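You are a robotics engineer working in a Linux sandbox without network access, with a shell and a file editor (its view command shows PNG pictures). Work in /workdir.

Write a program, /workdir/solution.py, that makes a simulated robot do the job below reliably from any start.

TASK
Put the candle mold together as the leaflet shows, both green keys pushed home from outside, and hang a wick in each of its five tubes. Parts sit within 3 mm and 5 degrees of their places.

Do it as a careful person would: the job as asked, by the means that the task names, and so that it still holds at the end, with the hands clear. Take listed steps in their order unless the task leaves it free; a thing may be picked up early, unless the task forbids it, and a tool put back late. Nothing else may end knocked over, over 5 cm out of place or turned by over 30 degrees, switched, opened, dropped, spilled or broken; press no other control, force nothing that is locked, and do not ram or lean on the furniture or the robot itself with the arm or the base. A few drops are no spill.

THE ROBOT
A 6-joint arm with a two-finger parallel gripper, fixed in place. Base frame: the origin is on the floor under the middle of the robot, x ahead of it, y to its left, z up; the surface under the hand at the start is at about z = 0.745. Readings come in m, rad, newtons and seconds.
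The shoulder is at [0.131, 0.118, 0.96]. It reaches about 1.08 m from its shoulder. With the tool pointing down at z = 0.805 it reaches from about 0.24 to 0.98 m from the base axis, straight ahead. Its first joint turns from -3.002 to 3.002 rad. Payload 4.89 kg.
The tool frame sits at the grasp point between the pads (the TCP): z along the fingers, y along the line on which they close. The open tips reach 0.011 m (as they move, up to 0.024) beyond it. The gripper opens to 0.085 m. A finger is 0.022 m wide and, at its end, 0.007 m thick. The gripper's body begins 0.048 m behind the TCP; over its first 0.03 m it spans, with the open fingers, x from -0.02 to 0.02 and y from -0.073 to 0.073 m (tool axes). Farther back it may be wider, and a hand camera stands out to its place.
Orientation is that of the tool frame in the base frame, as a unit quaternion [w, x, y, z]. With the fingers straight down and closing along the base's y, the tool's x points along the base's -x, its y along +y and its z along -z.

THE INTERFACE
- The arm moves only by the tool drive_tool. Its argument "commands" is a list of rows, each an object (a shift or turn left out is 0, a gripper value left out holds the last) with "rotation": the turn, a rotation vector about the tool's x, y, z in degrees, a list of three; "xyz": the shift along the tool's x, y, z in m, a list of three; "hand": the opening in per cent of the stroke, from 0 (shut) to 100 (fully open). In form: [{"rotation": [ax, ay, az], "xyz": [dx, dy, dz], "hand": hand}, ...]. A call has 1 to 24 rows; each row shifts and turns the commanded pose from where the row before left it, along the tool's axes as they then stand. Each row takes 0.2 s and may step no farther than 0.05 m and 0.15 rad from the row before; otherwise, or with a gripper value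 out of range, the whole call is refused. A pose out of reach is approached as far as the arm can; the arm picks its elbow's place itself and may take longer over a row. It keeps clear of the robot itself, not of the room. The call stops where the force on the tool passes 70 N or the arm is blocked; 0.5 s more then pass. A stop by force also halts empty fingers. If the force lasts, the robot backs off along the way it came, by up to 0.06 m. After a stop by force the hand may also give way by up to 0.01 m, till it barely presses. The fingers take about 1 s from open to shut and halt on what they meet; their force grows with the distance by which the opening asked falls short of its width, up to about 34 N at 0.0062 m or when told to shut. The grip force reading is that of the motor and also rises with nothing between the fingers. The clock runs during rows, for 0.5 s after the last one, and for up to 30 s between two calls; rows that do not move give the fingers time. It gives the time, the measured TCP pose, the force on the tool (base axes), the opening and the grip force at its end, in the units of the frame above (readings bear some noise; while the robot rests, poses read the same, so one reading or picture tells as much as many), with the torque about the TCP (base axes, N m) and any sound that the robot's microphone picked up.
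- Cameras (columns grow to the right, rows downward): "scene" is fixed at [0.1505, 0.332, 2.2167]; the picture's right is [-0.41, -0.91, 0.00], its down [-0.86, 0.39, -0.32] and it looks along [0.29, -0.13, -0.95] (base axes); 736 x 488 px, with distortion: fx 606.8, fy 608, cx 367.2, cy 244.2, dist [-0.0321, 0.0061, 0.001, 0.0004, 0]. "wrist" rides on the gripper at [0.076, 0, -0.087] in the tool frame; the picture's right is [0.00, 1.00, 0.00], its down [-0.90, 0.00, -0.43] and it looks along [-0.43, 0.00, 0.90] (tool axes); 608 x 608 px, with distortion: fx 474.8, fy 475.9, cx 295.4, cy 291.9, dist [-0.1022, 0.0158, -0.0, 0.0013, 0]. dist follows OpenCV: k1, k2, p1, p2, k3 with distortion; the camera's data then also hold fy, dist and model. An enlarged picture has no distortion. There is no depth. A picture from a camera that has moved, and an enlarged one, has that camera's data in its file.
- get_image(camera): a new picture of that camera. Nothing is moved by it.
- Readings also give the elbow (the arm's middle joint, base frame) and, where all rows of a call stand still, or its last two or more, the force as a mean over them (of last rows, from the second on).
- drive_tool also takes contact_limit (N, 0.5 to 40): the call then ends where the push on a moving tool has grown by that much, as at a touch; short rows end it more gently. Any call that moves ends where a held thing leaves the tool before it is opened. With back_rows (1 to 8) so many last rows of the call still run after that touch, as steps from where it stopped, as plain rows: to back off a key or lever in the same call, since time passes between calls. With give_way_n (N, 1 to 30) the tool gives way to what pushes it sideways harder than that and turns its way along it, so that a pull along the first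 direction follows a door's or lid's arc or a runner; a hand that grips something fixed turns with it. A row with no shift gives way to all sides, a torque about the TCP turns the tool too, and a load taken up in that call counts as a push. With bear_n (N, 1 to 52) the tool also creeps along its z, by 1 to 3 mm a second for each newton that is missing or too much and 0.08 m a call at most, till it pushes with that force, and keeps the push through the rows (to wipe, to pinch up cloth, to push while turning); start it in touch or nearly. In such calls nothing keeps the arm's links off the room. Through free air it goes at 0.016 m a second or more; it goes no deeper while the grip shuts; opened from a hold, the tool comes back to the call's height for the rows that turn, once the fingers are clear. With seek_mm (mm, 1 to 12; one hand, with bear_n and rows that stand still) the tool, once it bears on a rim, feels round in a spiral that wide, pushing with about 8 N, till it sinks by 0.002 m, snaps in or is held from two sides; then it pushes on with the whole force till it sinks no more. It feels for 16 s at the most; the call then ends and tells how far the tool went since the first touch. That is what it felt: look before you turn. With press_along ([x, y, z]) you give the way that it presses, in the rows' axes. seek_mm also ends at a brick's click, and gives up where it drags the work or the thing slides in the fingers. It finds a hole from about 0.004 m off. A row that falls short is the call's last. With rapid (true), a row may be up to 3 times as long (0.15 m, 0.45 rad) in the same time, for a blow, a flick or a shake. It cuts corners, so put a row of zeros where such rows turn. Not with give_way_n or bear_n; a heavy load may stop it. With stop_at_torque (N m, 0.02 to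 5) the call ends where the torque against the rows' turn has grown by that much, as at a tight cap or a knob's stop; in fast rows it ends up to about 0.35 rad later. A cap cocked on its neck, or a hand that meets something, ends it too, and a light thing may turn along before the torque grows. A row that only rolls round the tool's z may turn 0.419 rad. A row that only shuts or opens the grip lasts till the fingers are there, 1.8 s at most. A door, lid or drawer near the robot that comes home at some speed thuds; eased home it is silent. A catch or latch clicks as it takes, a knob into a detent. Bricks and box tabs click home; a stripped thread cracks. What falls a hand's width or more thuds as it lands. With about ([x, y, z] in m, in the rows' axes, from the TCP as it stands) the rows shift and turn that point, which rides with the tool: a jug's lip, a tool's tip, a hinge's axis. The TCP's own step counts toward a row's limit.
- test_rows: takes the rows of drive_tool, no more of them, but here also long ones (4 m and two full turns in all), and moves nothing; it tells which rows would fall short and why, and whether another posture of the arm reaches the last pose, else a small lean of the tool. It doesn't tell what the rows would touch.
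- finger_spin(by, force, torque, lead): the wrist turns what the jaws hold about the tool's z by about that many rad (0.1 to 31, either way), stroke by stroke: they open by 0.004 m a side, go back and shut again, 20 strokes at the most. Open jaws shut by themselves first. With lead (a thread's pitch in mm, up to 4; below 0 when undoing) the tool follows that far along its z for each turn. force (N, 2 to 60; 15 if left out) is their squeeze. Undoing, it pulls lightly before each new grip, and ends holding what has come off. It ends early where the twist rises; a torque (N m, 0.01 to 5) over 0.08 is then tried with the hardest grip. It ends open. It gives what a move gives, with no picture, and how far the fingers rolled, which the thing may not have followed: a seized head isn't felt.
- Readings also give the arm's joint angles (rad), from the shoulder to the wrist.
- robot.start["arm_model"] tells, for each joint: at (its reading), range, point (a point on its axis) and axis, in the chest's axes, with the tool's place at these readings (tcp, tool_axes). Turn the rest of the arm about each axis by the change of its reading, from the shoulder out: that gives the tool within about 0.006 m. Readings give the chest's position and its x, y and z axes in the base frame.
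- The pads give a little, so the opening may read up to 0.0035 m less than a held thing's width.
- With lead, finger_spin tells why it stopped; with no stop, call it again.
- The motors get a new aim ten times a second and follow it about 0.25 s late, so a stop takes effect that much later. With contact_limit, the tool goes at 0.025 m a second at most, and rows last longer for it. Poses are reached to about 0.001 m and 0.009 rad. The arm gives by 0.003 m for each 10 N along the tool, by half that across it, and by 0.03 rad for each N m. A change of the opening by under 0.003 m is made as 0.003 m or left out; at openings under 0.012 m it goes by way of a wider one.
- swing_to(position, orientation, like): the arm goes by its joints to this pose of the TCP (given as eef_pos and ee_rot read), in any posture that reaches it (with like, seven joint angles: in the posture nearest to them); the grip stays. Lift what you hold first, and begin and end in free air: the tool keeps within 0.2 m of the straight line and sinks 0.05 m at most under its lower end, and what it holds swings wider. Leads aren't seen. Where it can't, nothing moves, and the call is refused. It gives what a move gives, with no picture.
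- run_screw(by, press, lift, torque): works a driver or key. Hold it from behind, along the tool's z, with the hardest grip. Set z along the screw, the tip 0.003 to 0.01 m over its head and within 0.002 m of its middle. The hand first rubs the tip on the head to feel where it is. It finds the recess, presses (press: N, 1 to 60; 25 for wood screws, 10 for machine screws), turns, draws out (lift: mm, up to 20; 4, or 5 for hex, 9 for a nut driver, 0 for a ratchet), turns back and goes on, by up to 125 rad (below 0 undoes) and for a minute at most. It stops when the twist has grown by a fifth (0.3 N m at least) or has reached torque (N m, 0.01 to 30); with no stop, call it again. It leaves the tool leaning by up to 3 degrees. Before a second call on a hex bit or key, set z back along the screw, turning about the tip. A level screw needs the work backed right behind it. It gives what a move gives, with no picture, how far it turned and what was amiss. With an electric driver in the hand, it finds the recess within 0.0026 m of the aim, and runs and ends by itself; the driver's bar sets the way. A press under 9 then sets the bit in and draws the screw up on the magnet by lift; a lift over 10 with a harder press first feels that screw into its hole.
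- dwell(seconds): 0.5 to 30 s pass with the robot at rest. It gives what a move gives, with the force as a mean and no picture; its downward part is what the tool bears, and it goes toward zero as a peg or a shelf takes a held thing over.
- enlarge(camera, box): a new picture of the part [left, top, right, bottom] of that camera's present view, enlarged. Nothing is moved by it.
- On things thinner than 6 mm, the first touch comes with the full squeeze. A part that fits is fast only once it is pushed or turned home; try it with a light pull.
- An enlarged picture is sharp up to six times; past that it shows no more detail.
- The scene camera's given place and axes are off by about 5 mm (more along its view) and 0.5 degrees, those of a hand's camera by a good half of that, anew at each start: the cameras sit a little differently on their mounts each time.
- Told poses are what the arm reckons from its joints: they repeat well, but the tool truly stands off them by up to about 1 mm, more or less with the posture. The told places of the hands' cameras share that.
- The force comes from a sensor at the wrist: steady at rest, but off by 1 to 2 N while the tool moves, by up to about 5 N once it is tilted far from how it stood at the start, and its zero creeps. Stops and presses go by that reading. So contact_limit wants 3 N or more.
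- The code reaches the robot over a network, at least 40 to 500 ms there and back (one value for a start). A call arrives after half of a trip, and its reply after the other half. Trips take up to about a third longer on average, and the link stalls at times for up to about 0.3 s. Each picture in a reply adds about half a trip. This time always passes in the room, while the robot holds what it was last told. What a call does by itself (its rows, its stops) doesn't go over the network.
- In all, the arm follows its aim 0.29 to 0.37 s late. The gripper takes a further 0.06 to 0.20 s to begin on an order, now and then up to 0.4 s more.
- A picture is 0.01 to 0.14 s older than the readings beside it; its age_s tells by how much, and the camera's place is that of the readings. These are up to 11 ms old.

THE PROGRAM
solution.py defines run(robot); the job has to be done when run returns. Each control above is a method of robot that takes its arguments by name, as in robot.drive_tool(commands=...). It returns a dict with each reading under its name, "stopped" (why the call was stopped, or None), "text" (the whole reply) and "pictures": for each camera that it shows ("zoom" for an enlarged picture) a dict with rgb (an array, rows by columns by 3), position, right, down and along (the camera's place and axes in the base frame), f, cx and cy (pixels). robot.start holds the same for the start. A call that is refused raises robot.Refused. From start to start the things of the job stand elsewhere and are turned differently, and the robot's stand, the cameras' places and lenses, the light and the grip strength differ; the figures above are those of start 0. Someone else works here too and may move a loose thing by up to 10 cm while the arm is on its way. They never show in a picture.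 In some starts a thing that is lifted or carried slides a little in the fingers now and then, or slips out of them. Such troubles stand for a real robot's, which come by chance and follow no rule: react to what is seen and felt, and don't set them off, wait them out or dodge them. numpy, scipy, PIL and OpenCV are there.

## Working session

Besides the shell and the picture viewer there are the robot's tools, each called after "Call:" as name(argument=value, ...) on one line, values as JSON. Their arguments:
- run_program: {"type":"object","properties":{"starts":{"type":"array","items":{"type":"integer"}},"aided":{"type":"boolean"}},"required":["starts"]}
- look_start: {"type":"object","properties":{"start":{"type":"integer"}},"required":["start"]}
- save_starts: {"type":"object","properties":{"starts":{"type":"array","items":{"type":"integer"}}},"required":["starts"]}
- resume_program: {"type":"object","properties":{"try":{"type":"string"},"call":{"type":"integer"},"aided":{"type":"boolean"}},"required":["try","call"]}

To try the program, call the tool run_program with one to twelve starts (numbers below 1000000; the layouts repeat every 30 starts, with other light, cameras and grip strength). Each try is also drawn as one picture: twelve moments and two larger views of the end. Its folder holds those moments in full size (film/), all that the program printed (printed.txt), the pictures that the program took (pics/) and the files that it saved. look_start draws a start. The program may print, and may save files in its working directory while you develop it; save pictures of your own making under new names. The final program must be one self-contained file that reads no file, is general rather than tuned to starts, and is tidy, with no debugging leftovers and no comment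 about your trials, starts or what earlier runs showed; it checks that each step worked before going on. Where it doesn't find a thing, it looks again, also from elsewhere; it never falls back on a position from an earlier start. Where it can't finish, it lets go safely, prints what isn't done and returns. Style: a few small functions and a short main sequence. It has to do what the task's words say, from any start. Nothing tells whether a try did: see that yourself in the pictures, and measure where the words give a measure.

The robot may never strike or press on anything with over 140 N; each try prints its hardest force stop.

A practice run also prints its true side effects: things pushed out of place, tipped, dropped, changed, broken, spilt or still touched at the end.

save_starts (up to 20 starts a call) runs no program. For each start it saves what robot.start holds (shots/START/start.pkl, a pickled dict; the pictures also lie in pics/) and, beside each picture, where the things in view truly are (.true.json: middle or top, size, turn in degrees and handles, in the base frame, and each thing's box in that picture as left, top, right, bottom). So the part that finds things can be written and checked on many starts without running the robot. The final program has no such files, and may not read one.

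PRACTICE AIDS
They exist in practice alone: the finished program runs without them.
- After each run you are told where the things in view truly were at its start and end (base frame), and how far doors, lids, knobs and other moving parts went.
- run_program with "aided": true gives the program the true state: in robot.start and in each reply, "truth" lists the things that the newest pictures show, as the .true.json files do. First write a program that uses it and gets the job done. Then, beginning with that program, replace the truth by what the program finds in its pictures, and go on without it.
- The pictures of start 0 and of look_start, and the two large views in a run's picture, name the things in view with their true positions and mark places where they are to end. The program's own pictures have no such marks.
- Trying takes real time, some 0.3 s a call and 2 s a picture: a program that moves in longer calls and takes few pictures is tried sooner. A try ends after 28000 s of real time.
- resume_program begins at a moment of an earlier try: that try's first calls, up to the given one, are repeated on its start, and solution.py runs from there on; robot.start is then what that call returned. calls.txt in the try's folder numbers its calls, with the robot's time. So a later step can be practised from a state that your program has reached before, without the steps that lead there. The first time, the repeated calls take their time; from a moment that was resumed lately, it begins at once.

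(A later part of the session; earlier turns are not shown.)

```bash
cd /workdir && cat src/g_cell.py
```

```text
# ---------------------------------------------------------------- the table and what is on it

SEARCH_ORDER = ("plate", "mouth", "post", "cup", "key", "tube", "wick")
SUPPLIES = {"tube tray": {"tube": 5, "cup": 5, "post": 1, "key": 1},
            "wick tray": {"plate": 1, "wick": 5, "post": 1, "key": 1}}


def likeness(view, kind, T, others):
    """How well the view agrees with a thing of this kind in this pose; over 1 is a sure match."""
    return support([view], SHAPES[kind], T, others=others) + 0.5 * colour_share([view], kind, T, others)


def fit_held(view, kind, shape, hand, taken, tip):
    """The score and the pose, in the hand's frame, of a thing that may have slid from where it was taken.
    One picture tells little about its distance, so a small change of that is not believed."""
    free = FREE if kind == "plate" else (0, 1, 2, 4)
    pads = shift(z=tip - 5 * MM)

    def attempt(x, z, pitch, reaches):
        start = hand @ shift(x * MM, 0, z * MM) @ pads @ turn("y", pitch) @ inv(pads) @ taken
        T = refine([view], shape, start, reaches, free, axes=hand[:3, :3], damping=(2, 0.1, 0.7, 0.1, 1, 0.1))
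        match = match_edges(view, shape, T, 1.5 * MM)
        weight = 0.15 + match[1][:, 1] ** 2
        hits = (np.abs(edge_errors(view, T, match)) < 0.55 * MM) * (match[3] / 4).clip(0, 1)
        distance, rotation = gap(inv(hand) @ T @ inv(taken) @ pads, pads)
        score = (hits * weight).sum() / (weight.sum() + 2) + 0.5 * colour_share([view], kind, T)
        return score - 15 * distance - 0.008 * rotation, score, inv(hand) @ T

    fits = [attempt(0, z, 0, (1.5, 1, 0.7, 0.5)) for z in (0, -2, 2, 4)]
    if max(merit for merit, _, _ in fits) < (0.8 if kind == "tube" else 1.2):
        slides = itertools.product((0, -3, 3, -7, 7), (0, 4, 8), (0, -5, 5, -11, 11, -20, 20))
        fits += [attempt(*slide, (3, 2, 1, 0.7, 0.5)) for slide in slides]
    _, score, T = max(fits, key=lambda entry: entry[0])
    ray, slide = unit(pads[:3, 3] - LENS[:3, 3]), (T @ inv(taken) @ pads - pads)[:3, 3]
    return score, pose(-np.clip(slide @ ray, -1.5 * MM, 1.5 * MM) * ray) @ T


class Cell:
    """The arm, the things on the table and the thing in the hand, whose pose is kept in the hand's frame."""

    def __init__(self, robot):
        self.arm = Arm(robot)
        self.things, self.held, self.base = [], None, None
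        self.floor, self.width, self.taken = TABLE, 0.0, np.eye(4)
        self.clues, self.snags, self.way_back = [], [], []

    def every(self, kind):
        return [thing for thing in self.things if thing.kind == kind]

    def missing(self, kind):
        return len(SLOTS[kind]) - len(self.every(kind)) - (self.held is not None and self.held.kind == kind)

    def open_slots(self, kind):
        return [i for i in range(len(SLOTS[kind])) if all(thing.slot != i for thing in self.every(kind))]

    def room(self, *without):
        return Room([thing for thing in self.things if thing not in without], self.floor, self.arm.joints, self.snags)

    def others(self, thing):
        return bodies(other for other in self.things if other is not thing)

    def forget(self, thing):
        """Drops a thing that is not where it should be, and keeps its last place as a clue."""
        self.things.remove(thing)
        self.clues.insert(0, thing.middle)

    # ------------------------------------------------ getting about

    def load(self, hand):
        """The shapes that move with the hand, placed for this pose of it."""
        return [(hand_at(self.arm.width), hand)] + ([(self.held.shape, hand @ self.held.T)] if self.held else [])

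    def headway(self, hand):
        """How far the hand and what it holds are above all the parts."""
        return min(apply(T, shape.corners)[:, 2].min() for shape, T in self.load(hand)) - CEILING

    def is_free(self, room, hand):
        return (self.headway(hand) > -5 * MM and room.reaches(hand)
                and all(room.gaps(shape, T).min() > 12 * MM for shape, T in self.load(hand)))

    def rise(self):
        """Goes back the way it came, then up over all the parts."""
        while self.way_back:
            self.arm.go(self.way_back.pop(), step=10 * MM)
        if self.headway(self.arm.aim) < -3 * MM:
            self.arm.go(shift(z=-self.headway(self.arm.aim)) @ self.arm.aim, step=15 * MM)

    def route(self, goal):
        """A way over everything to the pose, along which all joints turn evenly, or None."""
        room, joints = self.room(), self.arm.joints
        end = joints.solve(goal)
        if end is None:
            return None
        count = int(np.abs(end - self.arm.q).max() / 0.12) + 2
        level = [joints.forward(q)[0] for q in np.linspace(self.arm.q, end, count + 1)[1:-1]]
        for lift in (0, 0.04, 0.08, 0.14):
            path = [shift(z=max(lift, -self.headway(T))) @ T for T in level]
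            if all(self.is_free(room, T) for T in path):
                return path + [goal]
        return None

    def travel(self, goal):
        self.rise()
        path = self.route(goal)
        if path is None:
            self.arm.go(*self.route(viewpoint(0.8 * self.arm.hand[:3, 3] * (1, 1, 0) + TABLE * UP,
                                              heading(self.arm.hand[:3, 3]), 15, 0.5)) or [self.arm.hand])
            path = self.route(goal)
        if path is None:
            raise Trouble("there is no free way for the hand")
        self.arm.go(*path)

    def look(self):
        """A new view; what the hand holds is measured in it."""
        self.feel()
        view = self.arm.look()
        if self.held and not self.track_held(view):
            raise Trouble(f"the {self.held.kind} has slid in the fingers")
        return view

    def feel(self):
        """Checks that the fingers have not closed on nothing."""
        if self.held and self.arm.width < max(self.width - SQUEEZE, 0) + 1.5 * MM:
            kind, self.held = self.held.kind, None
            self.clues.insert(0, self.arm.hand[:3, 3])
            raise Trouble(f"the {kind} is no longer in the fingers")

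    def observe(self, target, swing, slant, distance):
        """A view of the target from about the given side (degrees off the robot's), in a list; empty if there is none."""
        room = self.room()
        for more_swing, more_slant in itertools.product((0, -20, 20, -45, 45), (0, 7, 14, 22, -10, -25)):
            hand = viewpoint(target, heading(target) + swing + more_swing, slant + more_slant, distance)
            if self.is_free(room, hand):
                self.travel(hand)
                return [self.look()]
        return []

    # ------------------------------------------------ finding things

    def locate(self, kind, centre, backing=()):
        """The pose of the base or of a tray, looked for from more and more places round the centre."""
        for swing, distance in itertools.product((0, -22, 22, -44, 44), (0.55, 0.45)):
            target = apply(turn("z", swing), centre)
            for view in self.observe(target, 0, 15, distance):
                score, T = find_flat([view, *backing], kind, target, 0.33)
                apart = all(np.linalg.norm(thing.middle - apply(T, SHAPES[kind].middle)) > 0.15
                            for thing in self.things if thing.kind in {"base", *SUPPLIES} - {kind})
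                log("locate", kind, swing, "%.2f" % score, apart)  # DBG
                if score > (0.5 if self.base else 0.7) and apart:
                    return T, view
        raise Trouble(f"the {kind} is nowhere to be seen")

    def find_base(self):
        """Finds the base, and from views all round it learns how the wrist camera sits."""
        start = apply(turn("z", heading(self.arm.hand[:3, 3])), (0.6, 0, TABLE))
        T, overview = self.locate("base", start)
        self.arm.wood = overview.wood
        side = 0.08 * unit(np.cross(UP, T[:3, 3]))
        views = [view for aside, swing, slant in ((1, 0, 10), (-1, 0, 10), (0, -85, 10), (0, 0, 42), (0, 85, 10), (0, 160, 5))
                 for view in self.observe(T[:3, 3] + aside * side, swing, slant, 0.34)]
        self.arm.mount, T = calibrate(views, SHAPES["base"], T)
        log("mount", self.arm.mount[:3, 3] / MM, "base", T[:3, 3] / MM, "support %.2f" % support(views, SHAPES["base"], T))  # DBG
        self.base, self.floor = Thing("base", T), T[2, 3] - 18 * MM
        self.things.append(self.base)

    def views_round(self, centre, swing=0.0, distance=0.45):
        ahead = unit(centre * (1, 1, 0))
        return [view for far, more, slant in ((0.06, 0, 8), (0, -40, 38), (0, 40, 38), (-0.08, 0, 15))
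                for view in self.observe(centre + far * ahead, swing + more, slant, distance)]

    def scan(self, views, centre, radius, wanted):
        """Adds up to the wanted numbers of things, found round the centre."""
        for looks in SEARCH_ORDER:
            kind = "tube" if looks == "mouth" else looks
            count = min(wanted.get(kind, 0), self.missing(kind))
            for thing in detect(views, looks, centre, radius, self.things, count) if count else ():
                wanted = {**wanted, kind: wanted[kind] - 1}
                self.things.append(thing)
                self.claim(thing)
                log("  found", describe(thing))  # DBG

    def survey(self):
        self.find_base()
        middle = self.observe(self.base.T[:3, 3], 0, 15, 0.55)
        views, zones = list(middle), []
        for kind, swing in (("tube tray", 26), ("wick tray", -26)):
            T, overview = self.locate(kind, apply(turn("z", swing), self.base.T[:3, 3]), middle)
            centre = apply(T, (-0.14, 0, 0.02))
            near = self.views_round(centre)
            T = refine(near, SHAPES[kind], T, (6, 4, 2, 1), FLAT)
            self.things.append(Thing(kind, shift(z=self.floor + 12 * MM - T[2, 3]) @ T))
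            views += [overview, *near]
            zones.append((near, centre, 0.27, SUPPLIES[kind]))
        self.things += find_leaflet(views, self.every("tube tray")[0].T, self.things)
        self.things += find_cloth(views, zones[1][1], 0.45)
        for zone in zones:
            self.scan(*zone)

    def search(self, kinds):
        """Looks for missing things, first where they were last, then all over the table, till the kinds are complete."""
        trays = [apply(thing.T, (-0.14, 0, 0.02)) for thing in self.things if thing.kind in SUPPLIES]
        around = [apply(turn("z", heading(self.base.middle) + swing), (far, 0, TABLE))
                  for far, swing in itertools.product((0.45, 0.8), (0, 30, -30))]
        for centre in [*self.clues[:2], *trays, self.base.middle, *around]:
            if not any(self.missing(kind) for kind in kinds):
                break
            centre = np.array([*centre[:2], BOARD])
            log("search", centre, {kind: self.missing(kind) for kind in SLOTS if self.missing(kind)})  # DBG
            views = self.views_round(centre, RANDOM.uniform(-20, 20), RANDOM.uniform(0.36, 0.45))
            for view in views:
                self.weed(view, centre, 0.25)
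            self.scan(views, centre, 0.22, {kind: 5 for kind in SLOTS})
        self.clues = []

    # ------------------------------------------------ keeping track

    def claim(self, thing):
        """Notes it if a part sits in one of the mold's open slots."""
        for slot in self.open_slots(thing.kind):
            seat = self.base.T @ SLOTS[thing.kind][slot]
            offset = (inv(seat) @ thing.T)[:3, 3]
            proud = np.clip(-offset[0], 0, 19 * MM) if thing.kind == "key" else 0
            distance = np.linalg.norm(offset + (proud, 0, 0))
            tilt = min(gap(thing.T @ spin, seat)[1] for spin in spins(thing.kind))
            if thing.kind in ("cup", "tube"):
                tilt = angle(thing.T[:3, 2], UP)
            if thing.kind == "key" and distance < 4 * MM and tilt < 9:
                thing.slot, thing.T, thing.proud = slot, seat, proud
            elif distance < 2.6 * MM and tilt < 4.5:
                thing.slot, thing.T = slot, seat

    def track(self, thing, view):
        """Refines where on its level the thing stands; returns False if the view shows that it is not there."""
        others, kind = self.others(thing), thing.looks
        if view.sees(apply(thing.T, coloured_points(kind)), others).mean() < 0.3:
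            return True
        free = (0, 1) if thing.kind in ("cup", "tube") and thing.upright else FLAT
        T = refine([view], SHAPES[kind], thing.T, (3, 2, 1, 1), free, others)
        score = likeness(view, kind, T, others)
        log("  track", thing.kind, (T[:3, 3] - thing.T[:3, 3]) / MM, "%.1f deg, score %.2f" % (gap(T, thing.T)[1], score), level=1)  # DBG
        if score > 0.7:
            thing.T = T
        return score > 0.7

    def weed(self, view, centre, radius):
        """Forgets the loose things round the centre that the view shows to be gone, and returns them."""
        gone = []
        for thing in [thing for thing in self.things if thing.loose and np.linalg.norm(thing.middle - centre) < radius]:
            others, kind = self.others(thing), thing.looks
            shown = view.sees(apply(thing.T, coloured_points(kind)), others).mean()
            grazing = kind == "mouth" and angle(view.eye - apply(thing.T, 0.106 * UP), UP) > 50
            if shown > 0.6 and not grazing and colour_share([view], kind, thing.T, others) < 0.2:
                T = refine([view], SHAPES[kind], thing.T, (3, 2, 1), FLAT, others)
                log("  doubt", thing.kind, "%.2f" % likeness(view, kind, T, others))  # DBG
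                if likeness(view, kind, T, others) < 0.55:
                    self.forget(thing)
                    gone.append(thing)
        return gone

    def confirm(self, thing):
        """Looks whether the thing is in its place, and returns the view."""
        view = self.look()
        if not self.track(thing, view):
            self.forget(thing)
            raise Trouble(f"a {thing.kind} is not where it was")
        return view

    def check(self, thing):
        """Looks whether the thing and its neighbours are still in their places."""
        for other in self.weed(self.confirm(thing), thing.middle, 0.15):
            raise Trouble(f"a {other.kind} has moved")

    def shift_anchor(self, anchor, T):
        """Notes a new pose of a tray, or of the base with all that is built on it."""
        anchor.T = T
        for thing in self.things:
            if thing.slot is not None:
                thing.T = self.base.T @ SLOTS[thing.kind][thing.slot]

    def track_anchor(self, anchor, view):
        """Refines where a tray or the base stands; returns False if it is not there."""
        others = [(shape.grown(3 * MM), T) for shape, T in self.others(anchor)]
        shown = len(visible_edges(view, anchor.shape, anchor.T, others))
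        for reaches, free in (((1.5, 1, 0.7), FLAT if shown > 180 else (0, 1)), ((5, 3, 2, 1, 0.7), FLAT)):
            T = refine([view], anchor.shape, anchor.T, reaches, free, others, damping=2)
            log("  anchor", anchor.kind, (T[:3, 3] - anchor.T[:3, 3]) / MM, "%.2f deg" % gap(T, anchor.T)[1], shown, "%.2f" % support([view], anchor.shape, T, 0.8, others), level=1)  # DBG
            if shown > 50 and support([view], anchor.shape, T, 0.8, others) > 0.45:
                self.shift_anchor(anchor, T)
                return True
        return shown <= 50

    def find_again(self, anchor):
        T, view = self.locate(anchor.kind, anchor.middle)
        if anchor is self.base:
            T = min(T, T @ turn("z", 180), key=lambda T: gap(T, anchor.T)[1])
        self.shift_anchor(anchor, shift(z=anchor.T[2, 3] - T[2, 3]) @ T)
        self.track_anchor(anchor, view)

    def track_held(self, view):
        """Measures how the thing sits in the fingers; returns False if that cannot be made out."""
        thing, hand = self.held, self.arm.hand
        shape = cup(min(1.0, self.arm.width / (24.2 * MM))) if thing.kind == "cup" else thing.shape
        score, T = fit_held(view, thing.kind, shape, hand, self.taken, fingertip(self.arm.width))
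        log("  held", thing.kind, (apply(T, thing.shape.middle) - apply(self.taken, thing.shape.middle)) / MM, Rotation.from_matrix(T[:3, :3] @ self.taken[:3, :3].T).as_rotvec(True), "score %.2f" % score, level=1)  # DBG
        seen = score > (0.5 if thing.kind == "tube" else 0.7)
        if seen:
            distance, rotation = gap(T, self.taken)
            thing.T, self.taken = T, T if distance > 2.5 * MM or rotation > 3 else self.taken
        view.blinds.append((shape.grown(1.5 * MM), hand @ thing.T))
        return seen

    def inspect(self):
        """Looks at the mold from both sides, and forgets the parts that are not in their places."""
        across = (heading(self.base.T[:3, 1]) - heading(self.base.middle) + 90) % 180 - 90
        views = [view for swing, slant in ((across, 32), (across + 60 * np.sign(-across), 12))
                 for view in self.observe(self.base.middle + 0.06 * UP, swing, slant, 0.33)]
        if not all([self.track_anchor(self.base, view) for view in views]):
            self.find_again(self.base)
        for thing in [thing for thing in self.things if thing.slot is not None]:
            others, kind = self.others(thing), thing.looks
            showing = [view for view in views if view.sees(apply(thing.T, coloured_points(kind)), others).mean() > 0.3]
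            if not showing or thing.kind == "post" and not self.open_slots("plate"):
                continue
            T = refine(showing, SHAPES[kind], thing.T, (3, 2, 1) if kind == "key" else (1.5, 1), (0, 1), others)
            proud = -(inv(thing.T) @ T)[0, 3]
            log("  inspect", thing.kind, thing.slot, "%.2f" % max(likeness(view, kind, T, others) for view in showing), (inv(thing.T) @ T)[:2, 3] / MM, level=1)  # DBG
            if max(likeness(view, kind, T, others) for view in showing) < 0.5:
                self.forget(thing)
            elif kind == "key" and proud > 1.8 * MM and thing.pushes < 3:
                thing.proud = proud
```

```bash
cd /workdir && cat src/h_work.py src/y_main.py src/z_debug.py
```

```text
# ---------------------------------------------------------------- picking and placing

def pick(cell, plan):
    """Takes the thing, lifts it over everything and checks that it is in the fingers."""
    arm, thing, (_, G, width, _) = cell.arm, plan.thing, plan.grasp
    *low, top = plan.way
    near = (low[-1] if low else 0) + 35 * MM * UP

    def at(offset):
        return pose(offset) @ thing.T @ plan.pinch

    def give_up(reason):
        cell.snags.append(at(np.zeros(3)))
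        cell.forget(thing)
        arm.grip(plan.opening)
        raise Trouble(f"the fingers {reason} the {thing.kind}")

    arm.grip(plan.opening)
    cell.travel(at(top))
    cell.check(thing)
    arm.go(at(near), step=20 * MM)
    cell.check(thing)
    for offset, before in zip([*low[::-1], np.zeros(3)], [top, *low[::-1]]):
        cell.way_back.append(at(before))
        if not arm.follow([at(offset)], 5 * MM, contact_limit=6):
            give_up("met something on their way to")
    x, _, z = (inv(arm.hand) @ at(np.zeros(3)))[:3, 3]
    reading = arm.grip(width - SQUEEZE)
    log("  gripped %.1f of %.1f, off %.1f %.1f" % (reading / MM, width / MM, x / MM, z / MM), level=1)  # DBG
    if not (-7.5 if thing.kind == "cup" else -4.5) * MM < reading - width < 2.5 * MM:
        give_up("did not close on")
    cell.things.remove(thing)
    thing.T = cell.taken = shift(x, 0, z) @ inv(G)
    cell.held, cell.width = thing, width
    cell.rise()
    cell.look()


def lower_in(cell, goal, seat):
    """Lets the held thing down till it touches; returns whether the hand got to the seat."""
    arm = cell.arm
    arm.go(shift(z=goal.depth + 5 * MM) @ seat, step=8 * MM)
    if goal.depth < 20 * MM or arm.follow([shift(z=8 * MM) @ seat], 4 * MM, contact_limit=6):
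        arm.follow([shift(z=0 if goal.drop else -5 * MM) @ seat], 1.5 * MM, contact_limit=6)
    log("  home: short by %.1f" % ((arm.hand[2, 3] - seat[2, 3]) / MM), "F", arm.force, "stopped" if arm.stopped else "", level=1)  # DBG
    return abs(arm.hand[2, 3] - seat[2, 3]) < 4.3 * MM


def slide_in(cell, goal, seat):
    """Feels for the plate with the key, then pushes the key along it; returns whether the hand got to the seat."""
    arm, inward = cell.arm, goal.T[:3, 0]
    arm.go(pose(goal.entry + 6 * MM * UP) @ seat, step=8 * MM)
    arm.follow([pose(goal.entry - 5 * MM * UP) @ seat], 0.7 * MM, contact_limit=3)
    seat = shift(z=arm.hand[2, 3] + 0.8 * MM - seat[2, 3]) @ seat
    log("  touch %.1f" % ((seat[2, 3] - (goal.T @ inv(cell.held.T))[2, 3]) / MM - 0.8), level=1)  # DBG
    cell.way_back = [pose(goal.entry + MM * UP) @ seat]
    arm.follow([*cell.way_back, pose(0.85 * goal.entry) @ seat, pose(2 * MM * inward) @ seat], 1.5 * MM, contact_limit=7)
    log("  home: short by %.1f" % ((seat[:3, 3] - arm.hand[:3, 3]) @ inward / MM), "F", arm.force, "stopped" if arm.stopped else "", level=1)  # DBG
    return (seat[:3, 3] - arm.hand[:3, 3]) @ inward < 2 * MM


def sight(cell, goal):
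    """Measures the held thing and the goal's anchor afresh; returns False if that had to be searched for."""
    view = cell.look()
    if goal.anchor is None or cell.track_anchor(goal.anchor, view):
        return True
    cell.find_again(goal.anchor)
    return False


def approach(cell, goal, from_afar):
    """Brings the held thing just over the goal, with looks on the way; returns whether all is ready there."""
    def over(offset):
        return pose(goal.entry + offset) @ goal.T @ inv(cell.held.T)

    if from_afar:
        lift, aside = headroom(cell.held.shape, goal.T), -0.15 * goal.T[:3, 1] * np.sign(goal.T[:3, 1] @ goal.T[:3, 3])
        for offset in [lift + aside + 0.06 * UP, lift] if goal.kind == "plate" else [lift]:
            cell.travel(over(offset))
            if not sight(cell, goal):
                return False
    cell.arm.go(*cell.way_back, over((goal.depth + (28 if goal.slides else 18) * MM) * UP), step=20 * MM)
    cell.way_back = []
    return sight(cell, goal) and np.isfinite(place_cost(cell.room(), goal, goal.T @ inv(cell.held.T), cell.width, 6))


def place(cell, goals):
    """Sets the held thing down at the best of the goals and checks that it stays there."""
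    thing, tried = cell.held, None
    for nudge in np.array([(0, 0, 0), (0, 0, 0), (0, 1.5, 0), (0, -1.5, 0), (1.5, 0, 0), (-1.5, 0, 0)]) * MM:
        _, goal = best_goal(cell.room(), goals, inv(thing.T), cell.width, 6)
        if goal is None:
            raise Trouble(f"the {thing.kind} cannot be set down as it sits in the fingers")
        tried = goal if approach(cell, goal, goal is not tried) else None
        if tried and (slide_in if goal.slides else lower_in)(cell, goal, goal.T @ pose(nudge) @ inv(thing.T)):
            return release(cell, goal)
    raise Trouble(f"the {thing.kind} does not go in")


def release(cell, goal):
    arm, thing = cell.arm, cell.held
    cell.feel()
    cell.held, cell.way_back, thing.T = None, [], shift(z=-goal.drop) @ goal.T
    cell.things.append(thing)
    arm.grip(cell.width + RELEASE)
    arm.go(shift(z=45 * MM) @ arm.aim, step=10 * MM)
    cell.confirm(thing)
    log("  set down", describe(thing), (inv(cell.base.T) @ thing.T)[:3, 3] / MM, "%.1f deg" % gap(thing.T, goal.T)[1])  # DBG
    cell.claim(thing)
    cell.rise()


def push_home(cell, key):
    """Pushes a key that sits in its post up to the tenon, from outside, with the side of the shut fingers."""
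    arm, room, out = cell.arm, cell.room(key), -key.proud - 6 * MM

    def at(x, z, bearing):
        return key.T @ shift(x - 23.4 * MM, 0, z + 4 * MM + fingertip(0)) @ tool_down(bearing)

    lift = CEILING + 6 * MM - key.T[2, 3]
    bearings = [bearing for bearing in (180, 0) if room.reaches(at(out, 0, bearing), at(out, lift, bearing))]
    if not bearings:
        raise Trouble("the key is out of reach")
    bearing = min(bearings, key=lambda bearing: round(min(room.crowding([at(out, 0, bearing)], 0), 9), 1))
    arm.grip(0)
    cell.travel(at(out, lift, bearing))
    if not cell.track_anchor(cell.base, cell.look()):
        return cell.find_again(cell.base)
    cell.way_back = [at(out, lift, bearing)]
    arm.go(at(out, 25 * MM, bearing), step=20 * MM)
    arm.go(at(out, 0, bearing), step=5 * MM, contact_limit=6)
    arm.follow([at(2.5 * MM, 0, bearing)], 1.5 * MM, contact_limit=5)
    log("  pushed to %.1f" % ((inv(key.T) @ arm.hand)[0, 3] / MM + 23.4), "F", arm.force, arm.stopped or "")  # DBG
    arm.go(at(-4 * MM, 0, bearing), step=1.5 * MM)
    key.proud, key.pushes = None, key.pushes + 1
    cell.rise()


def put_down(cell):
    """Lowers whatever is in the fingers onto the barest part of the table, and lets go."""
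    arm, spot = cell.arm, bare_spot(cell)
    cell.rise()
    hand = turn("z", heading(spot) - heading(arm.aim[:3, 3])) @ arm.aim
    cell.travel(pose(spot * (1, 1, 0) - (hand @ cell.held.T)[:3, 3] * (1, 1, 0)) @ hand)
    height = cell.headway(arm.aim) + CEILING - cell.floor
    if arm.follow([shift(z=25 * MM - height) @ arm.aim], 5 * MM, contact_limit=6):
        arm.follow([shift(z=-40 * MM) @ arm.aim], 1.5 * MM, contact_limit=4)
    cell.held = None
    cell.clues.insert(0, spot)
    arm.grip(cell.width + SLACK)
    cell.rise()


# ---------------------------------------------------------------- choosing what to do next

def mold_goals(cell, kind):
    slots = cell.open_slots(kind)
    return [goal for slot in (slots if kind in ("post", "key") else slots[:1])
            for goal in slot_goals(kind, cell.base, slot)]


def rack_goals(cell, kind):
    """The empty holes of the rack for tubes or for wicks."""
    tray = cell.every(f"{kind} tray")[0]
    seats = [shift(0, y * MM, (4 if kind == "tube" else 98) * MM) for y in RACK]
    empty = [seat for seat in seats
             if all(np.linalg.norm((thing.middle - (tray.T @ seat)[:3, 3])[:2]) > 30 * MM for thing in cell.things if thing.loose)]
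    return [Goal(kind, tray, seat @ spin, 0, DEPTH[kind], drop)
            for seat in empty for spin in spins(kind)[::2] for drop in DROPS.get(kind, (0,))]


def bare_spot(cell):
    """The barest part of the table between the trays' fronts."""
    left, right = (cell.every(tray)[0].T for tray in SUPPLIES)
    spots = np.vstack([np.linspace(apply(left, (x, 0.1, 0)), apply(right, (x, -0.1, 0)), 25)
                       for x in np.arange(-0.32, -0.1, 0.03)])
    room = np.min([thing.shape.distance(apply(inv(thing.T), spots)) for thing in cell.things], axis=0)
    merit = room.clip(None, 0.12) + np.linalg.norm(spots[:, :2], axis=1).clip(None, 0.48) * 0.3
    return spots[(merit - 0.02 * np.linalg.norm(spots - cell.base.middle, axis=1)).argmax()]


def table_goals(cell, kind, upright):
    spot, goals = bare_spot(cell), []
    for rest in [np.eye(4)] if upright else map(lambda turned: turn(*turned), LYING[kind]):
        corners = apply(rest, SHAPES[kind].corners)
        seat = pose(-corners.mean(0) * (1, 1, 0) + (cell.floor - corners[:, 2].min()) * UP) @ rest
        goals += [Goal(kind, None, shift(*spot[:2]) @ turn("z", yaw) @ seat) for yaw in range(0, 360, 30)]
    return goals


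def parking(cell, kind):
    """Places where a thing of this kind is out of the way and easy to take again."""
    return rack_goals(cell, kind) if kind in ("tube", "wick") else table_goals(cell, kind, True)


def clear_round(cell, thing, goals):
    """A plan that takes away one of the thing's neighbours, best one that stands in the way."""
    neighbours = sorted((other for other in cell.things if other.loose and other is not thing and not other.parked
                         and other.kind not in ("plate", "wick") and np.linalg.norm((other.middle - thing.middle)[:2]) < 0.12),
                        key=lambda other: np.linalg.norm((other.middle - thing.middle)[:2]) - other.shape.radius)[:4]
    for count in (1, 2):
        for group in itertools.combinations(neighbours, count):
            if plan_move(cell.room(thing, *group), thing, goals, 1.2, gain=2):
                for other in group:
                    plan = plan_move(cell.room(other), other, parking(cell, other.kind), 1.8)
                    if plan:
                        return plan
    return None


def stopovers(cell, goals, onward):
    """Those of the goals from which a thing can go on to one of the onward goals."""
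    room, verdicts = cell.room(), []
    for goal in goals:
        thing, budget = Thing(goal.kind, goal.T), 2.4 if goal.kind == "wick" else 1.6
        twins = [verdict for other, verdict in zip(goals, verdicts) if alike(goal.kind, other.T, goal.T)]
        verdicts.append(twins[0] if twins else bool(plan_move(room, thing, onward, budget, gain=budget)))
    return list(itertools.compress(goals, verdicts))


def plans(cell, kind):
    """Tries for the next move that brings a thing of this kind nearer to the mold, the simplest and safest first."""
    loose = sorted((thing for thing in cell.every(kind) if thing.loose), key=lambda thing: not thing.upright)
    loose = [thing for thing in loose if (np.abs(apply(inv(cell.base.T), thing.middle)) < (0.135, 0.045, 1)).all()] or loose
    unsettled = [thing for thing in loose if not (thing.parked and thing.upright)]
    fallen = [thing for thing in loose if not thing.upright]

    def moves(things, goals, budget, tight=False):
        log("  tactic", len(things), len(goals), budget, tight)  # DBG
        return (plan_move(cell.room(thing), thing, goals, budget, tight) for thing in things if goals)

    home = mold_goals(cell, kind)
    yield from moves(loose, home, 0.5)
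    yield from moves(loose, home, 1.6 if kind in ("tube", "post", "plate") else 0.9)
    stand = stopovers(cell, parking(cell, kind), home)
    yield from moves(unsettled, stand, 1.2)
    yield from (clear_round(cell, thing, home + stand) for thing in unsettled)
    yield from moves(loose, home, 3)
    yield from moves(unsettled, stand, 3)
    lie = stopovers(cell, table_goals(cell, kind, False), home + stand) if fallen else []
    yield from moves(fallen, lie, 1.6)
    yield from (clear_round(cell, thing, lie) for thing in fallen if lie)
    yield from moves(fallen, lie, 3)
    yield from moves(unsettled, stand + lie if kind != "plate" else home, 5, tight=True)


def choose(cell, kind):
    for plan in filter(None, plans(cell, kind)):
        return plan
    raise Trouble(f"no {kind} can be taken")


def free_hand(cell):
    """Ends with an empty hand over the table."""
    with contextlib.suppress(Trouble):
        if cell.held:
            cell.rise()
            cell.look()
            place(cell, parking(cell, cell.held.kind) + table_goals(cell, cell.held.kind, False))
    with contextlib.suppress(Trouble):
        cell.feel()
    if cell.held:
        put_down(cell)
    cell.rise()


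# ---------------------------------------------------------------- the job

def assemble(cell):
    """Builds the mold step by step, and goes back to a step whose parts are not in their places."""
    checked, troubles, shaken = "cup", 0, False
    for _ in range(90):
        kind = next((kind for kind in SLOTS if cell.open_slots(kind)), None)
        proud = [key for key in cell.every("key") if key.proud is not None and not cell.open_slots("key")]
        dump(cell)  # DBG
        try:
            if shaken:
                free_hand(cell)
                cell.search(SLOTS)
                shaken = False
            elif proud:
                push_home(cell, proud[0])
                checked = "key"
            elif kind != checked:
                cell.inspect()
                checked = kind
            elif kind is None:
                return
            else:
                cell.search([kind])
                plan = choose(cell, kind)
                log("plan", describe(plan.thing), "cost %.2f" % plan.cost, "tip", apply(plan.grasp.G, (0, 0, fingertip(plan.grasp.width))) / MM, "slant %.0f" % angle(plan.grasp.G[:3, 2], -UP), "way", len(plan.way))  # DBG
                pick(cell, plan)
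                place(cell, plan.goals)
                plan.thing.parked = True
        except Trouble as trouble:
            print(f"Setback: {trouble}.")
            log("TROUBLE", trouble)  # DBG
            dump(cell, "trouble%d" % troubles)  # DBG
            troubles, shaken = troubles + 1, True
            if troubles > 6:
                raise


def work(cell):
    try:
        if not cell.things:
            cell.survey()
            cell.search(SLOTS)
        assemble(cell)
    except (Trouble, cell.arm.robot.Refused) as trouble:
        print(f"Giving up: {trouble}.")
        free_hand(cell)
    dump(cell, "end")  # DBG
    undone = [f"{len(cell.open_slots(kind))} x {kind}" for kind in SLOTS if cell.open_slots(kind)]
    print("Not in place: " + ", ".join(undone) if undone else "The mold is together and all five wicks hang in it.")


def run(robot):
    work(Cell(robot))


import base64, pickle, time, zlib
LOGF = open("log.txt", "a")
CALLS = [-1]
T0 = time.time()
np.set_printoptions(precision=1, suppress=True, linewidth=200)
def log(*a, level=0):
    print(*a, *(["[%.0fs #%d]" % (time.time() - T0, CALLS[0])] if level == 0 else []), flush=True, file=LOGF)
def describe(t):
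    return "%s %s tilt %.0f slot %s" % (t.kind, np.round(t.middle / MM).astype(int).tolist(), angle(t.T[:3, 2], UP), t.slot)
def dump(cell, name=None):
    pickle.dump(dict(things=[(t.kind, t.T, t.shape.solids[0] if t.kind == "cloth" else None, t.slot) for t in cell.things],
                     parked=[t.parked for t in cell.things], proud=[t.proud for t in cell.things], joints=vars(cell.arm.joints), offsets=cell.arm.offsets[-12:], aim=cell.arm.aim,
                     held=cell.held and (cell.held.kind, cell.held.T), mount=cell.arm.mount, wood=cell.arm.wood, floor=cell.floor,
                     hand=cell.arm.hand, width=cell.arm.width, grip=cell.width, way_back=cell.way_back, clues=cell.clues, call=CALLS[0]),
                open((name or "s%03d" % CALLS[0]) + ".pkl", "wb"))
def restore(robot, text):
    D = pickle.loads(zlib.decompress(base64.b64decode(text)))
    Kinematics.__init__ = lambda self, start: vars(self).update(D["joints"])
    cell = Cell(robot)
    arm = cell.arm
    arm.mount, arm.wood, arm.offsets = D["mount"], D["wood"], D["offsets"]
    arm.note(robot.start)
    arm.aim = D["aim"] if D["aim"] is not None else arm.hand
    CALLS[0] = D["call"]
    for (k, T, c, slot), parked in zip(D["things"], D["parked"]):
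        t = Thing(k, frame(T[:3, 3], T[:3, 2], T[:3, 0]), Shape([c * 1000], spacing=8) if c is not None else None)
        t.slot, t.parked = slot, parked
        t.proud = D["proud"][len(cell.things)] if "proud" in D else 0.002 if k == "key" and slot is not None else None
        cell.things.append(t)
    cell.base, cell.floor, cell.width, cell.way_back, cell.clues = cell.every("base")[0], D["floor"], D["grip"], D["way_back"], D["clues"]
    cell.held = D["held"] and Thing(*D["held"])
    cell.taken = D["held"] and D["held"][1]
    return cell
```

```bash
cd /workdir && cat src/a_geo.py src/b_models.py src/c_view.py; ls -la solution.py
```

```text
import collections
import contextlib
import copy
import functools
import itertools

import cv2
import numpy as np
from scipy import fft, ndimage
from scipy.spatial import ConvexHull
from scipy.spatial.transform import Rotation

MM = 0.001
FAR = 30 * MM
UP = np.array([0.0, 0.0, 1.0])


# ---------------------------------------------------------------- poses (4 x 4 matrices)

def pose(p=(0, 0, 0), rot=None):
    T = np.eye(4)
    T[:3, 3] = p
    if rot is not None:
        T[:3, :3] = rot
    return T


def turn(axis, degrees):
    return pose(rot=Rotation.from_euler(axis, degrees, degrees=True).as_matrix())


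def shift(x=0.0, y=0.0, z=0.0):
    return pose((x, y, z))


def twist(v):
    """The pose for a shift v[:3] and a rotation vector v[3:]."""
    return pose(v[:3], cv2.Rodrigues(np.array(v[3:], float))[0])


def inv(T):
    return pose(-T[:3, :3].T @ T[:3, 3], T[:3, :3].T)


def apply(T, points):
    return np.asarray(points) @ T[:3, :3].T + T[:3, 3]


def unit(v):
    return v / (np.linalg.norm(v, axis=-1, keepdims=True) + 1e-12)


def heading(v):
    return np.degrees(np.arctan2(v[1], v[0]))


def angle(a, b):
    return np.degrees(np.arccos(np.clip(unit(a) @ unit(b), -1, 1)))


def gap(A, B):
    """The distance (m) and the turn (degrees) between two poses."""
    cosine = (np.trace(A[:3, :3].T @ B[:3, :3]) - 1) / 2
    return np.linalg.norm(A[:3, 3] - B[:3, 3]), np.degrees(np.arccos(np.clip(cosine, -1, 1)))


def frame(p, z, x):
    """The pose at p with the given z axis and its x axis as near to x as can be."""
    z = unit(np.asarray(z, float))
    y = unit(np.cross(z, x))
    return pose(p, np.column_stack([np.cross(y, z), y, z]))


# ---------------------------------------------------------------- shapes (sizes in mm)

def box(x, y, z, bevel=0.0):
    """The corners of a box with the given ranges and bevelled edges."""
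    corners = np.array(list(itertools.product(x, y, z)), float)
    inward = np.sign(corners.mean(0) - corners) * bevel
    return np.vstack([corners + inward * (1 - keep) for keep in np.eye(3)])


def ring(r, z, x=0.0, y=0.0, n=32):
    a = np.arange(n) * 2 * np.pi / n
    return np.column_stack([x + r * np.cos(a), y + r * np.sin(a), np.full(n, float(z))])


def lathe(*radii_and_heights):
    return np.vstack([ring(r, z) for r, z in radii_and_heights])


def oblong(half_x, half_y, z, x=0.0, y=0.0):
    return np.array([[x + i * half_x, y + j * half_y, z] for i, j in ((1, 1), (-1, 1), (-1, -1), (1, -1))], float)


def along_edge(a, b, spacing):
    n = max(1, round(np.linalg.norm(b - a) / spacing))
    return a + np.outer((np.arange(n) + 0.5) / n, b - a)


class Shape:
    """Convex solids and the rims of holes in their faces, with points sampled along all edges."""

    def __init__(self, solids, rims=(), spacing=2.0):
        self.solids = [np.asarray(s, float) * MM for s in solids]
        self.corners = np.vstack(self.solids)
        self.middle = (self.corners.min(0) + self.corners.max(0)) / 2
        self.half = np.ptp(self.corners, axis=0) / 2
        self.radius = np.linalg.norm(self.corners - self.middle, axis=1).max()
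        self.balls = np.array([[*s.mean(0), np.linalg.norm(s - s.mean(0), axis=1).max()] for s in self.solids])
        hulls = [ConvexHull(s) for s in self.solids]
        self.planes = [np.unique(h.equations.round(7), axis=0) for h in hulls]
        self.faces = np.vstack(self.planes).T.astype(np.float32)
        self.firsts = np.cumsum([0] + [len(q) for q in self.planes[:-1]])
        rows = [row for i, hull in enumerate(hulls) for row in self.hull_edges(i, hull, spacing * MM)]
        for loop, normal in rims:
            for a, b in zip(loop * MM, np.roll(loop * MM, 1, 0)):
                rows += [(p, unit(b - a), normal, normal, np.ones(3)) for p in along_edge(a, b, spacing * MM)]
        self.points, self.tangents, self.left, self.right, rim = np.array(rows, float).transpose(1, 0, 2)
        self.rim = rim[:, 0] > 0
        self.wire = np.vstack([self.corners, self.points[~self.rim]])
        self.crease = self.rim | ((self.left * self.right).sum(1) < 0.5)

    def hull_edges(self, index, hull, spacing):
        others = self.planes[:index] + self.planes[index + 1:]
        for i, neighbours in enumerate(hull.neighbors):
            for k, j in enumerate(neighbours):
                left, right = hull.equations[i, :3], hull.equations[j, :3]
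                if j > i and left @ right < 0.9999:
                    a, b = hull.points[np.delete(hull.simplices[i], k)]
                    for p in along_edge(a, b, spacing):
                        if all((q[:, :3] @ p + q[:, 3]).max() > 1e-5 for q in others):
                            yield p, unit(b - a), left, right, np.zeros(3)

    def distance(self, points):
        """A lower bound of each point's distance to the shape (in its frame), negative inside."""
        heights = self.faces[:3].T @ points.T.astype(np.float32) + self.faces[3][:, None]
        return np.min([part.max(0) for part in np.split(heights, self.firsts[1:])], axis=0)

    def gap_to(self, other, T):
        """A lower bound of the gap to another shape that has the pose T in this one's frame; FAR at most."""
        gaps = [FAR]
        for shape, points in ((self, apply(T, other.wire)), (other, apply(inv(T), self.wire))):
            points = points[(np.abs(points - shape.middle) < shape.half + FAR).all(1)]
            gaps.append(shape.distance(points).min(initial=FAR))
        return min(gaps)

    def pieces(self):
        return [Shape([solid / MM], spacing=4) for solid in self.solids]

    def grown(self, margin):
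        """A copy that hides what lies within the margin, too."""
        other = copy.copy(self)
        other.planes = [q - (0, 0, 0, margin) for q in self.planes]
        other.balls = self.balls + (0, 0, 0, 2 * margin)
        return other

    def hides(self, points, eye, slack=0.4 * MM):
        """Which points the shape hides from the eye (all in its frame)."""
        rays = unit(eye - points)
        hidden = np.zeros(len(points), bool)
        offsets = self.balls[:, :3] - eye
        near = (offsets ** 2).sum(1)[:, None] - (offsets @ rays.T) ** 2 < self.balls[:, 3:] ** 2
        for i in np.flatnonzero(near.any(1)):
            q = self.planes[i]
            rate = rays[near[i]] @ q[:, :3].T
            rate[np.abs(rate) < 1e-9] = 1e-9
            t = -(points[near[i]] @ q[:, :3].T + q[:, 3]) / rate
            enter = np.where(rate < 0, t, 0).max(1).clip(0)
            hidden[near[i]] |= np.where(rate > 0, t, np.inf).min(1) > enter + slack
        return hidden


# ---------------------------------------------------------------- the things of the job

TABLE = 0.745
BOARD = TABLE + 12 * MM
PITCH = (-72, -36, 0, 36, 72)
ENDS = (-108, 108)
RACK = (-100, -50, 0, 50, 100)


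def rack():
    return [box((-22, 22), (-135, 135), (90, 98)), box((-22, 22), (125, 135), (0, 90)),
            box((-22, 22), (-135, -125), (0, 90))]


def tray(hole, holder):
    """A board with a five-hole rack along its back and a holder for a post; z = 0 is the board's top."""
    return Shape([box((-200, 35), (-140, 140), (-12, 0)), box((-185, -135), (holder - 22, holder + 22), (0, 17)),
                  *rack()], [(ring(hole, 98, 0, y), UP) for y in RACK], 4)


def key_hole(side):
    loop = [(6 * side, y, z) for y, z in ((-4.5, 90), (4.5, 90), (4.5, 99.8), (-4.5, 99.8))]
    return np.array(loop, float), np.array([side, 0.0, 0.0])


def cup(squash=1.0):
    """A rubber cup; a grip narrows it along its y axis."""
    scale = (1, squash, 1)
    return Shape([lathe((11.5, 0), (12.5, 1), (12.5, 16)) * scale], [(ring(10.8, 16) * scale, UP)], 2)


SHAPES = {
    "base": Shape([box((-135, 135), (-50, 50), (-18, 0), 1.2)],
                  [(ring(13.2, -1.2, x), UP) for x in PITCH] + [(oblong(7.5, 13.5, 0, x), UP) for x in ENDS], 3),
    "plate": Shape([box((-134, 134), (-28, 28), (-10, 0), 1)],
                   [(ring(12, -1, x), UP) for x in PITCH] + [(oblong(6.6, 13.55, 0, x), UP) for x in ENDS], 3),
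    "cup": cup(),
    "post": Shape([box((-11, 11), (-18, 18), (0, 80), 0.8),
                   np.vstack([oblong(7, 13, 0), oblong(7, 13, -10), oblong(5, 11, -12)]),
                   np.vstack([oblong(6, 13, 80), oblong(6, 13, 110), oblong(3, 10, 113)])],
                  [key_hole(1), key_hole(-1)], 2),
    "key": Shape([box((-12.4, 0), (-7, 7), (0, 20), 1),
                  np.vstack([box((0, 20), (-4, 4), (0.2, 8.3)), box((20, 22), (-2, 2), (0.2, 6.3))])], spacing=1),
    "tube": Shape([lathe((4, 0), (11, 16), (11, 94)), lathe((13.5, 94), (13.5, 106))], [(ring(11.3, 106), UP)], 3),
    "mouth": Shape([lathe((13.5, 104), (13.5, 106))], [(ring(11.3, 106), UP)], 3),
    "wick": Shape([box((-15, 15), (-4.5, 4.5), (0, 14.3), 1.5), box((-7, 7), (-4, 4), (-7, 2), 1.5),
                   np.vstack([ring(1.3, 0, n=12), ring(1.3, -85, n=12)])], [(ring(2.3, 14.8, n=12), UP)], 1.5),
    "rack": Shape(rack(), spacing=8),
    "tube tray": tray(12, 80),
    "wick tray": tray(10, -80),
    "leaflet": Shape([apply(turn("y", 30), box((0, 3), (-210, 210), (0, 300)))], spacing=8),
}


# ---------------------------------------------------------------- the hand

LENS = shift(76.3 * MM, 0, -86.6 * MM) @ turn("z", 90) @ turn("x", -25.49)
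STROKE = 85 * MM


def fingertip(width):
    """How far the fingertips reach beyond the TCP at this opening."""
    return (np.sqrt(57.5 ** 2 - (width / MM / 2 - 5.7) ** 2) - 33) * MM


def prism(half_x, *corners):
    return np.array([(x, y, z) for x in (-half_x, half_x) for y, z in corners], float)


@functools.lru_cache(maxsize=None)
def hand_shape(width_mm, fingers_only=False):
    h, t = width_mm / 2, fingertip(width_mm * MM) / MM
    crank = 30.6 - 83.5j + 31.8 * np.exp(1j * (0.67 - 0.8 * width_mm / 85))
    y, z = crank.real, crank.imag
    finger = [box((-11, 11), (h, h + 7), (t - 38, t)),
              prism(8, (h + 7, t - 5), (h + 12.5, t - 9), (h + 12.5, t - 40), (h + 7, t - 40)),
              prism(20, (h + 1, t - 40), (h + 7, t - 35), (h + 14, t - 40), (20, -80), (7, -77)),
              prism(14, (h + 10, t - 30), (h + 28, t - 41), (h + 32, t - 48), (y + 7, z), (y + 3, z - 7), (30, -92))]
    solids = finger + [s * (1, -1, 1) for s in finger]
    solids.append(prism(21, (-22, -48), (22, -48), (44, -75), (44, -90), (-44, -90), (-44, -75)))
    if not fingers_only:
        solids += [np.vstack([ring(41, z, n=12) for z in (-80, -200)]), box((-52, -20), (-19, 19), (-117, -76)),
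                   box((60, 101), (-17, 17), (-124, -78)), box((35, 60), (-7, 7), (-125, -98))]
    return Shape(solids, spacing=5)


def hand_at(width, fingers_only=False):
    return hand_shape(int(round(width / MM)), fingers_only)


# ---------------------------------------------------------------- pictures and model fitting

class View:
    """A picture with its camera. `mount` corrects the told camera pose, `wood` is the table's hue
    and `blinds` are things in front."""

    def __init__(self, picture, mount=np.eye(4), wood=None):
        self.rgb = np.ascontiguousarray(picture["rgb"])
        smooth = cv2.GaussianBlur(self.rgb.astype(np.float32), (0, 0), 0.8)
        self.lab = cv2.cvtColor(smooth / 255, cv2.COLOR_RGB2Lab)
        red, green, blue = np.log(smooth + 6).transpose(2, 0, 1)
        hue = np.stack([red - green, green - blue, (red + green + blue) / 3])
        few = hue[:, ::3, ::3].reshape(3, -1).T
        wooden = (few > (0.1, 0.15, 4) if wood is None else np.abs(few - wood) < (0.08, 0.14, 0.7)).all(1)
        self.wood = np.median(few[wooden], 0) if wood is None or wooden.mean() > 0.1 else wood
        self.hue = (hue - self.wood[:, None, None]).astype(np.float16)
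        self.size = np.array(self.rgb.shape[1::-1])
        self.focal = np.array([picture["f"], picture.get("fy", picture["f"])])
        self.centre = np.array([picture["cx"], picture["cy"]]) - 0.5
        self.dist = np.array(picture.get("dist", np.zeros(5)), float)
        self.told = frame(picture["position"], picture["along"], picture["right"])
        self.blinds = []
        self.remount(mount)

    def remount(self, mount):
        self.camera = self.told @ mount
        self.eye = self.camera[:3, 3]

    def project(self, points, camera=None):
        camera = (self.camera if camera is None else camera).astype(points.dtype)
        x, y, z = camera[:3, :3].T @ points.reshape(-1, 3).T - (camera[:3, 3] @ camera[:3, :3])[:, None]
        z = np.maximum(z, np.maximum(np.abs(x), np.abs(y)) / 1.5 + 1e-6)
        x, y = x / z, y / z
        k1, k2, p1, p2, k3 = self.dist.tolist()
        r2 = x * x + y * y
        radial = 1 + r2 * (k1 + r2 * (k2 + r2 * k3)) + 2 * p1 * y + 2 * p2 * x
        (fx, fy), (cx, cy) = self.focal.tolist(), self.centre.tolist()
        pixels = np.stack([(x * radial + p2 * r2) * fx + cx, (y * radial + p1 * r2) * fy + cy], -1)
        return pixels.reshape(*points.shape[:-1], 2)

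    def rays(self, pixels):
        xy = ((np.asarray(pixels, float) - self.centre) / self.focal).reshape(-1, 1, 2)
        xy = cv2.undistortPoints(xy, np.eye(3), self.dist).reshape(-1, 2)
        return unit(np.column_stack([xy, np.ones(len(xy))]) @ self.camera[:3, :3].T)

    def on_level(self, pixels, z):
        rays = self.rays(pixels)
        return self.eye + rays * ((z - self.eye[2]) / np.minimum(rays[:, 2], -1e-3))[:, None]

    def pixel_size(self, points):
        return np.maximum((points - self.eye) @ self.camera[:3, 2], 0.01) / self.focal[0]

    def sees(self, points, others=()):
        pixels = self.project(points)
        seen = ((pixels > 3) & (pixels < self.size - 4)).all(1)
        for shape, T in [*self.blinds, *others]:
            if seen.any():
                seen[seen] = ~shape.hides((points[seen] - T[:3, 3]) @ T[:3, :3], (self.eye - T[:3, 3]) @ T[:3, :3])
        return seen

    def silhouette(self, things):
        image = np.zeros(self.size[::-1], np.uint8)
        for shape, T in things:
            for solid in shape.solids:
                corners = apply(T, solid)
                corners = corners[(corners - self.eye) @ self.camera[:3, 2] > 0.01]
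                if len(corners) > 2:
                    cv2.fillConvexPoly(image, cv2.convexHull(self.project(corners).round().astype(np.int32)), 1)
        return image > 0


def sample(image, pixels):
    pixels = pixels.astype(np.float32)
    return cv2.remap(image, pixels[..., 0], pixels[..., 1], cv2.INTER_LINEAR, borderMode=cv2.BORDER_REPLICATE)


def visible_edges(view, shape, T, others=()):
    """The indices of the shape's edge points that show in the view."""
    eye = apply(inv(T), view.eye)
    sight = unit(eye - shape.points)
    left, right = (sight * shape.left).sum(1), (sight * shape.right).sum(1)
    shown = np.where(shape.rim, left > 0.15, (left * right < 0) | (shape.crease & (left > 0) & (right > 0)))
    index = np.flatnonzero(shown)
    lifted = shape.points + MM * np.where(shape.rim[:, None], 1.5 * shape.left, 0.2 * sight)
    index = index[~shape.hides(lifted[index], eye)]
    return index[view.sees(apply(T, shape.points[index]), others)]


def match_edges(view, shape, T, reach, others=()):
    """For each visible edge point: the point, its normal in the picture, the best picture edge
    within `reach` (m) along that normal, and that edge's strength."""
    index = visible_edges(view, shape, T, others)
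    if len(index) < 3:
        return np.zeros((0, 3)), np.zeros((0, 2)), np.zeros((0, 2)), np.zeros(0)
    points = apply(T, shape.points[index])
    pixels = view.project(points)
    along = unit(view.project(points + 1e-4 * shape.tangents[index] @ T[:3, :3].T) - pixels)
    normal = along[:, ::-1] * (1, -1)
    span = max(2.0, reach / np.median(view.pixel_size(points)))
    stride = max(0.7, span / 10)
    steps = np.arange(-int(span / stride) - 2, int(span / stride) + 3) * stride
    lines = pixels[:, None] + steps[None, :, None] * normal[:, None]
    colour = sum(sample(view.lab, lines + k * along[:, None]) for k in (-1.5, 0, 1.5)) / 3
    slope = np.linalg.norm(colour[:, 2:] - colour[:, :-2], axis=2)
    before, here, after = slope[:, :-2], slope[:, 1:-1], slope[:, 2:]
    peaks = np.where((here >= before) & (here > after), here, 0)
    best = (np.sqrt(peaks) * np.exp(-0.7 * (steps[2:-2] / span) ** 2)).argmax(1)
    pick = np.arange(len(best)), best
    fraction = (0.5 * (before - after) / np.minimum(before - 2 * here + after, -1e-6))[pick].clip(-1, 1)
    offset = steps[2:-2][best] + fraction * stride
    return shape.points[index], normal, pixels + offset[:, None] * normal, peaks[pick]


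def edge_errors(view, T, match, camera=None):
    points, normal, found, _ = match
    points = apply(T, points)
    return ((view.project(points, camera) - found) * normal).sum(1) * view.pixel_size(points)


def robust_step(errors, count, weight, scale, stiffness):
    """Minimises errors(v) over v by reweighted least squares on its linearisation at 0."""
    e = errors(np.zeros(count))
    J = np.column_stack([(errors(1e-5 * d) - e) / 1e-5 for d in np.eye(count)])
    v = np.zeros(count)
    for _ in range(4):
        w = weight / (1 + ((e + J @ v) / scale) ** 2) ** 2
        v = -np.linalg.solve(J.T @ (J * w[:, None]) + np.diag(stiffness), J.T @ (w * e))
    return v


FLAT = (0, 1, 5)
LEVEL = (0, 1, 2, 5)
FREE = (0, 1, 2, 3, 4, 5)


def refine(views, shape, T, reaches=(3, 2, 1, 1), free=FREE, others=(), axes=None, damping=0.1):
    """Moves the shape, along and about the free ones of the axes, till its edges lie on the pictures' edges.
    The reaches are search widths in mm; the damping holds back moves that hardly show."""
    grain = np.array([view.pixel_size(T[:3, 3]) for view in views])
    for reach in reaches:
        matches = [match_edges(view, shape, T, reach * MM, others) for view in views]
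        weight = np.concatenate([m[3].clip(0, 6) / 6 * share for m, share in zip(matches, grain.min() / grain)])
        if weight.sum() < 5:
            break
        centre = pose(apply(T, shape.middle), axes)

        def moved(v):
            return centre @ twist(np.eye(6)[:, free] @ v) @ inv(centre) @ T

        def errors(v):
            trial = moved(v)
            return np.concatenate([edge_errors(view, trial, m) for view, m in zip(views, matches)])

        stiffness = (np.repeat([1, shape.radius ** 2], 3) * damping)[list(free)]
        T = moved(robust_step(errors, len(free), weight, 0.7 * reach * MM, stiffness))
    return T


def edge_hits(views, shape, T, tolerance=0.6, others=()):
    """For each of the shape's visible edge points, how well (0 to 1) it lies on a picture edge."""
    hits = []
    for view in views:
        limit = max(tolerance * MM, view.pixel_size(T[:3, 3]))
        match = match_edges(view, shape, T, 2.5 * limit, others)
        hits.append((np.abs(edge_errors(view, T, match)) < limit) * (match[3] / 4).clip(0, 1))
    return np.concatenate(hits)


def support(views, shape, T, tolerance=0.6, others=()):
    hits = edge_hits(views, shape, T, tolerance, others)
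    return hits.sum() / (len(hits) + 8)


def calibrate(views, shape, T):
    """The camera's mount, and the pose of a level shape, on which all the views agree."""
    mount = np.eye(4)
    for reaches in ((10, 7, 4, 2), (3, 2), (1.5,), (1,), (0.7,)):
        matches = [match_edges(view, shape, refine([view], shape, T, reaches[:-1], FLAT), reaches[-1] * MM)
                   for view in views]

        def moved(v):
            return T @ twist([*v[:3], 0, 0, v[3]]), mount @ twist(v[4:])

        def errors(v):
            trial, lens = moved(v)
            return np.concatenate([edge_errors(view, trial, m, view.told @ lens) for view, m in zip(views, matches)])

        weight = np.concatenate([m[3] for m in matches]).clip(0, 6) / 6
        T, mount = moved(robust_step(errors, 10, weight, 0.5 * reaches[0] * MM, np.full(10, 1e-3)))
        for view in views:
            view.remount(mount)
    return mount, T
-rw-r--r-- 1 agent agent 97272 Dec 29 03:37 solution.py
```

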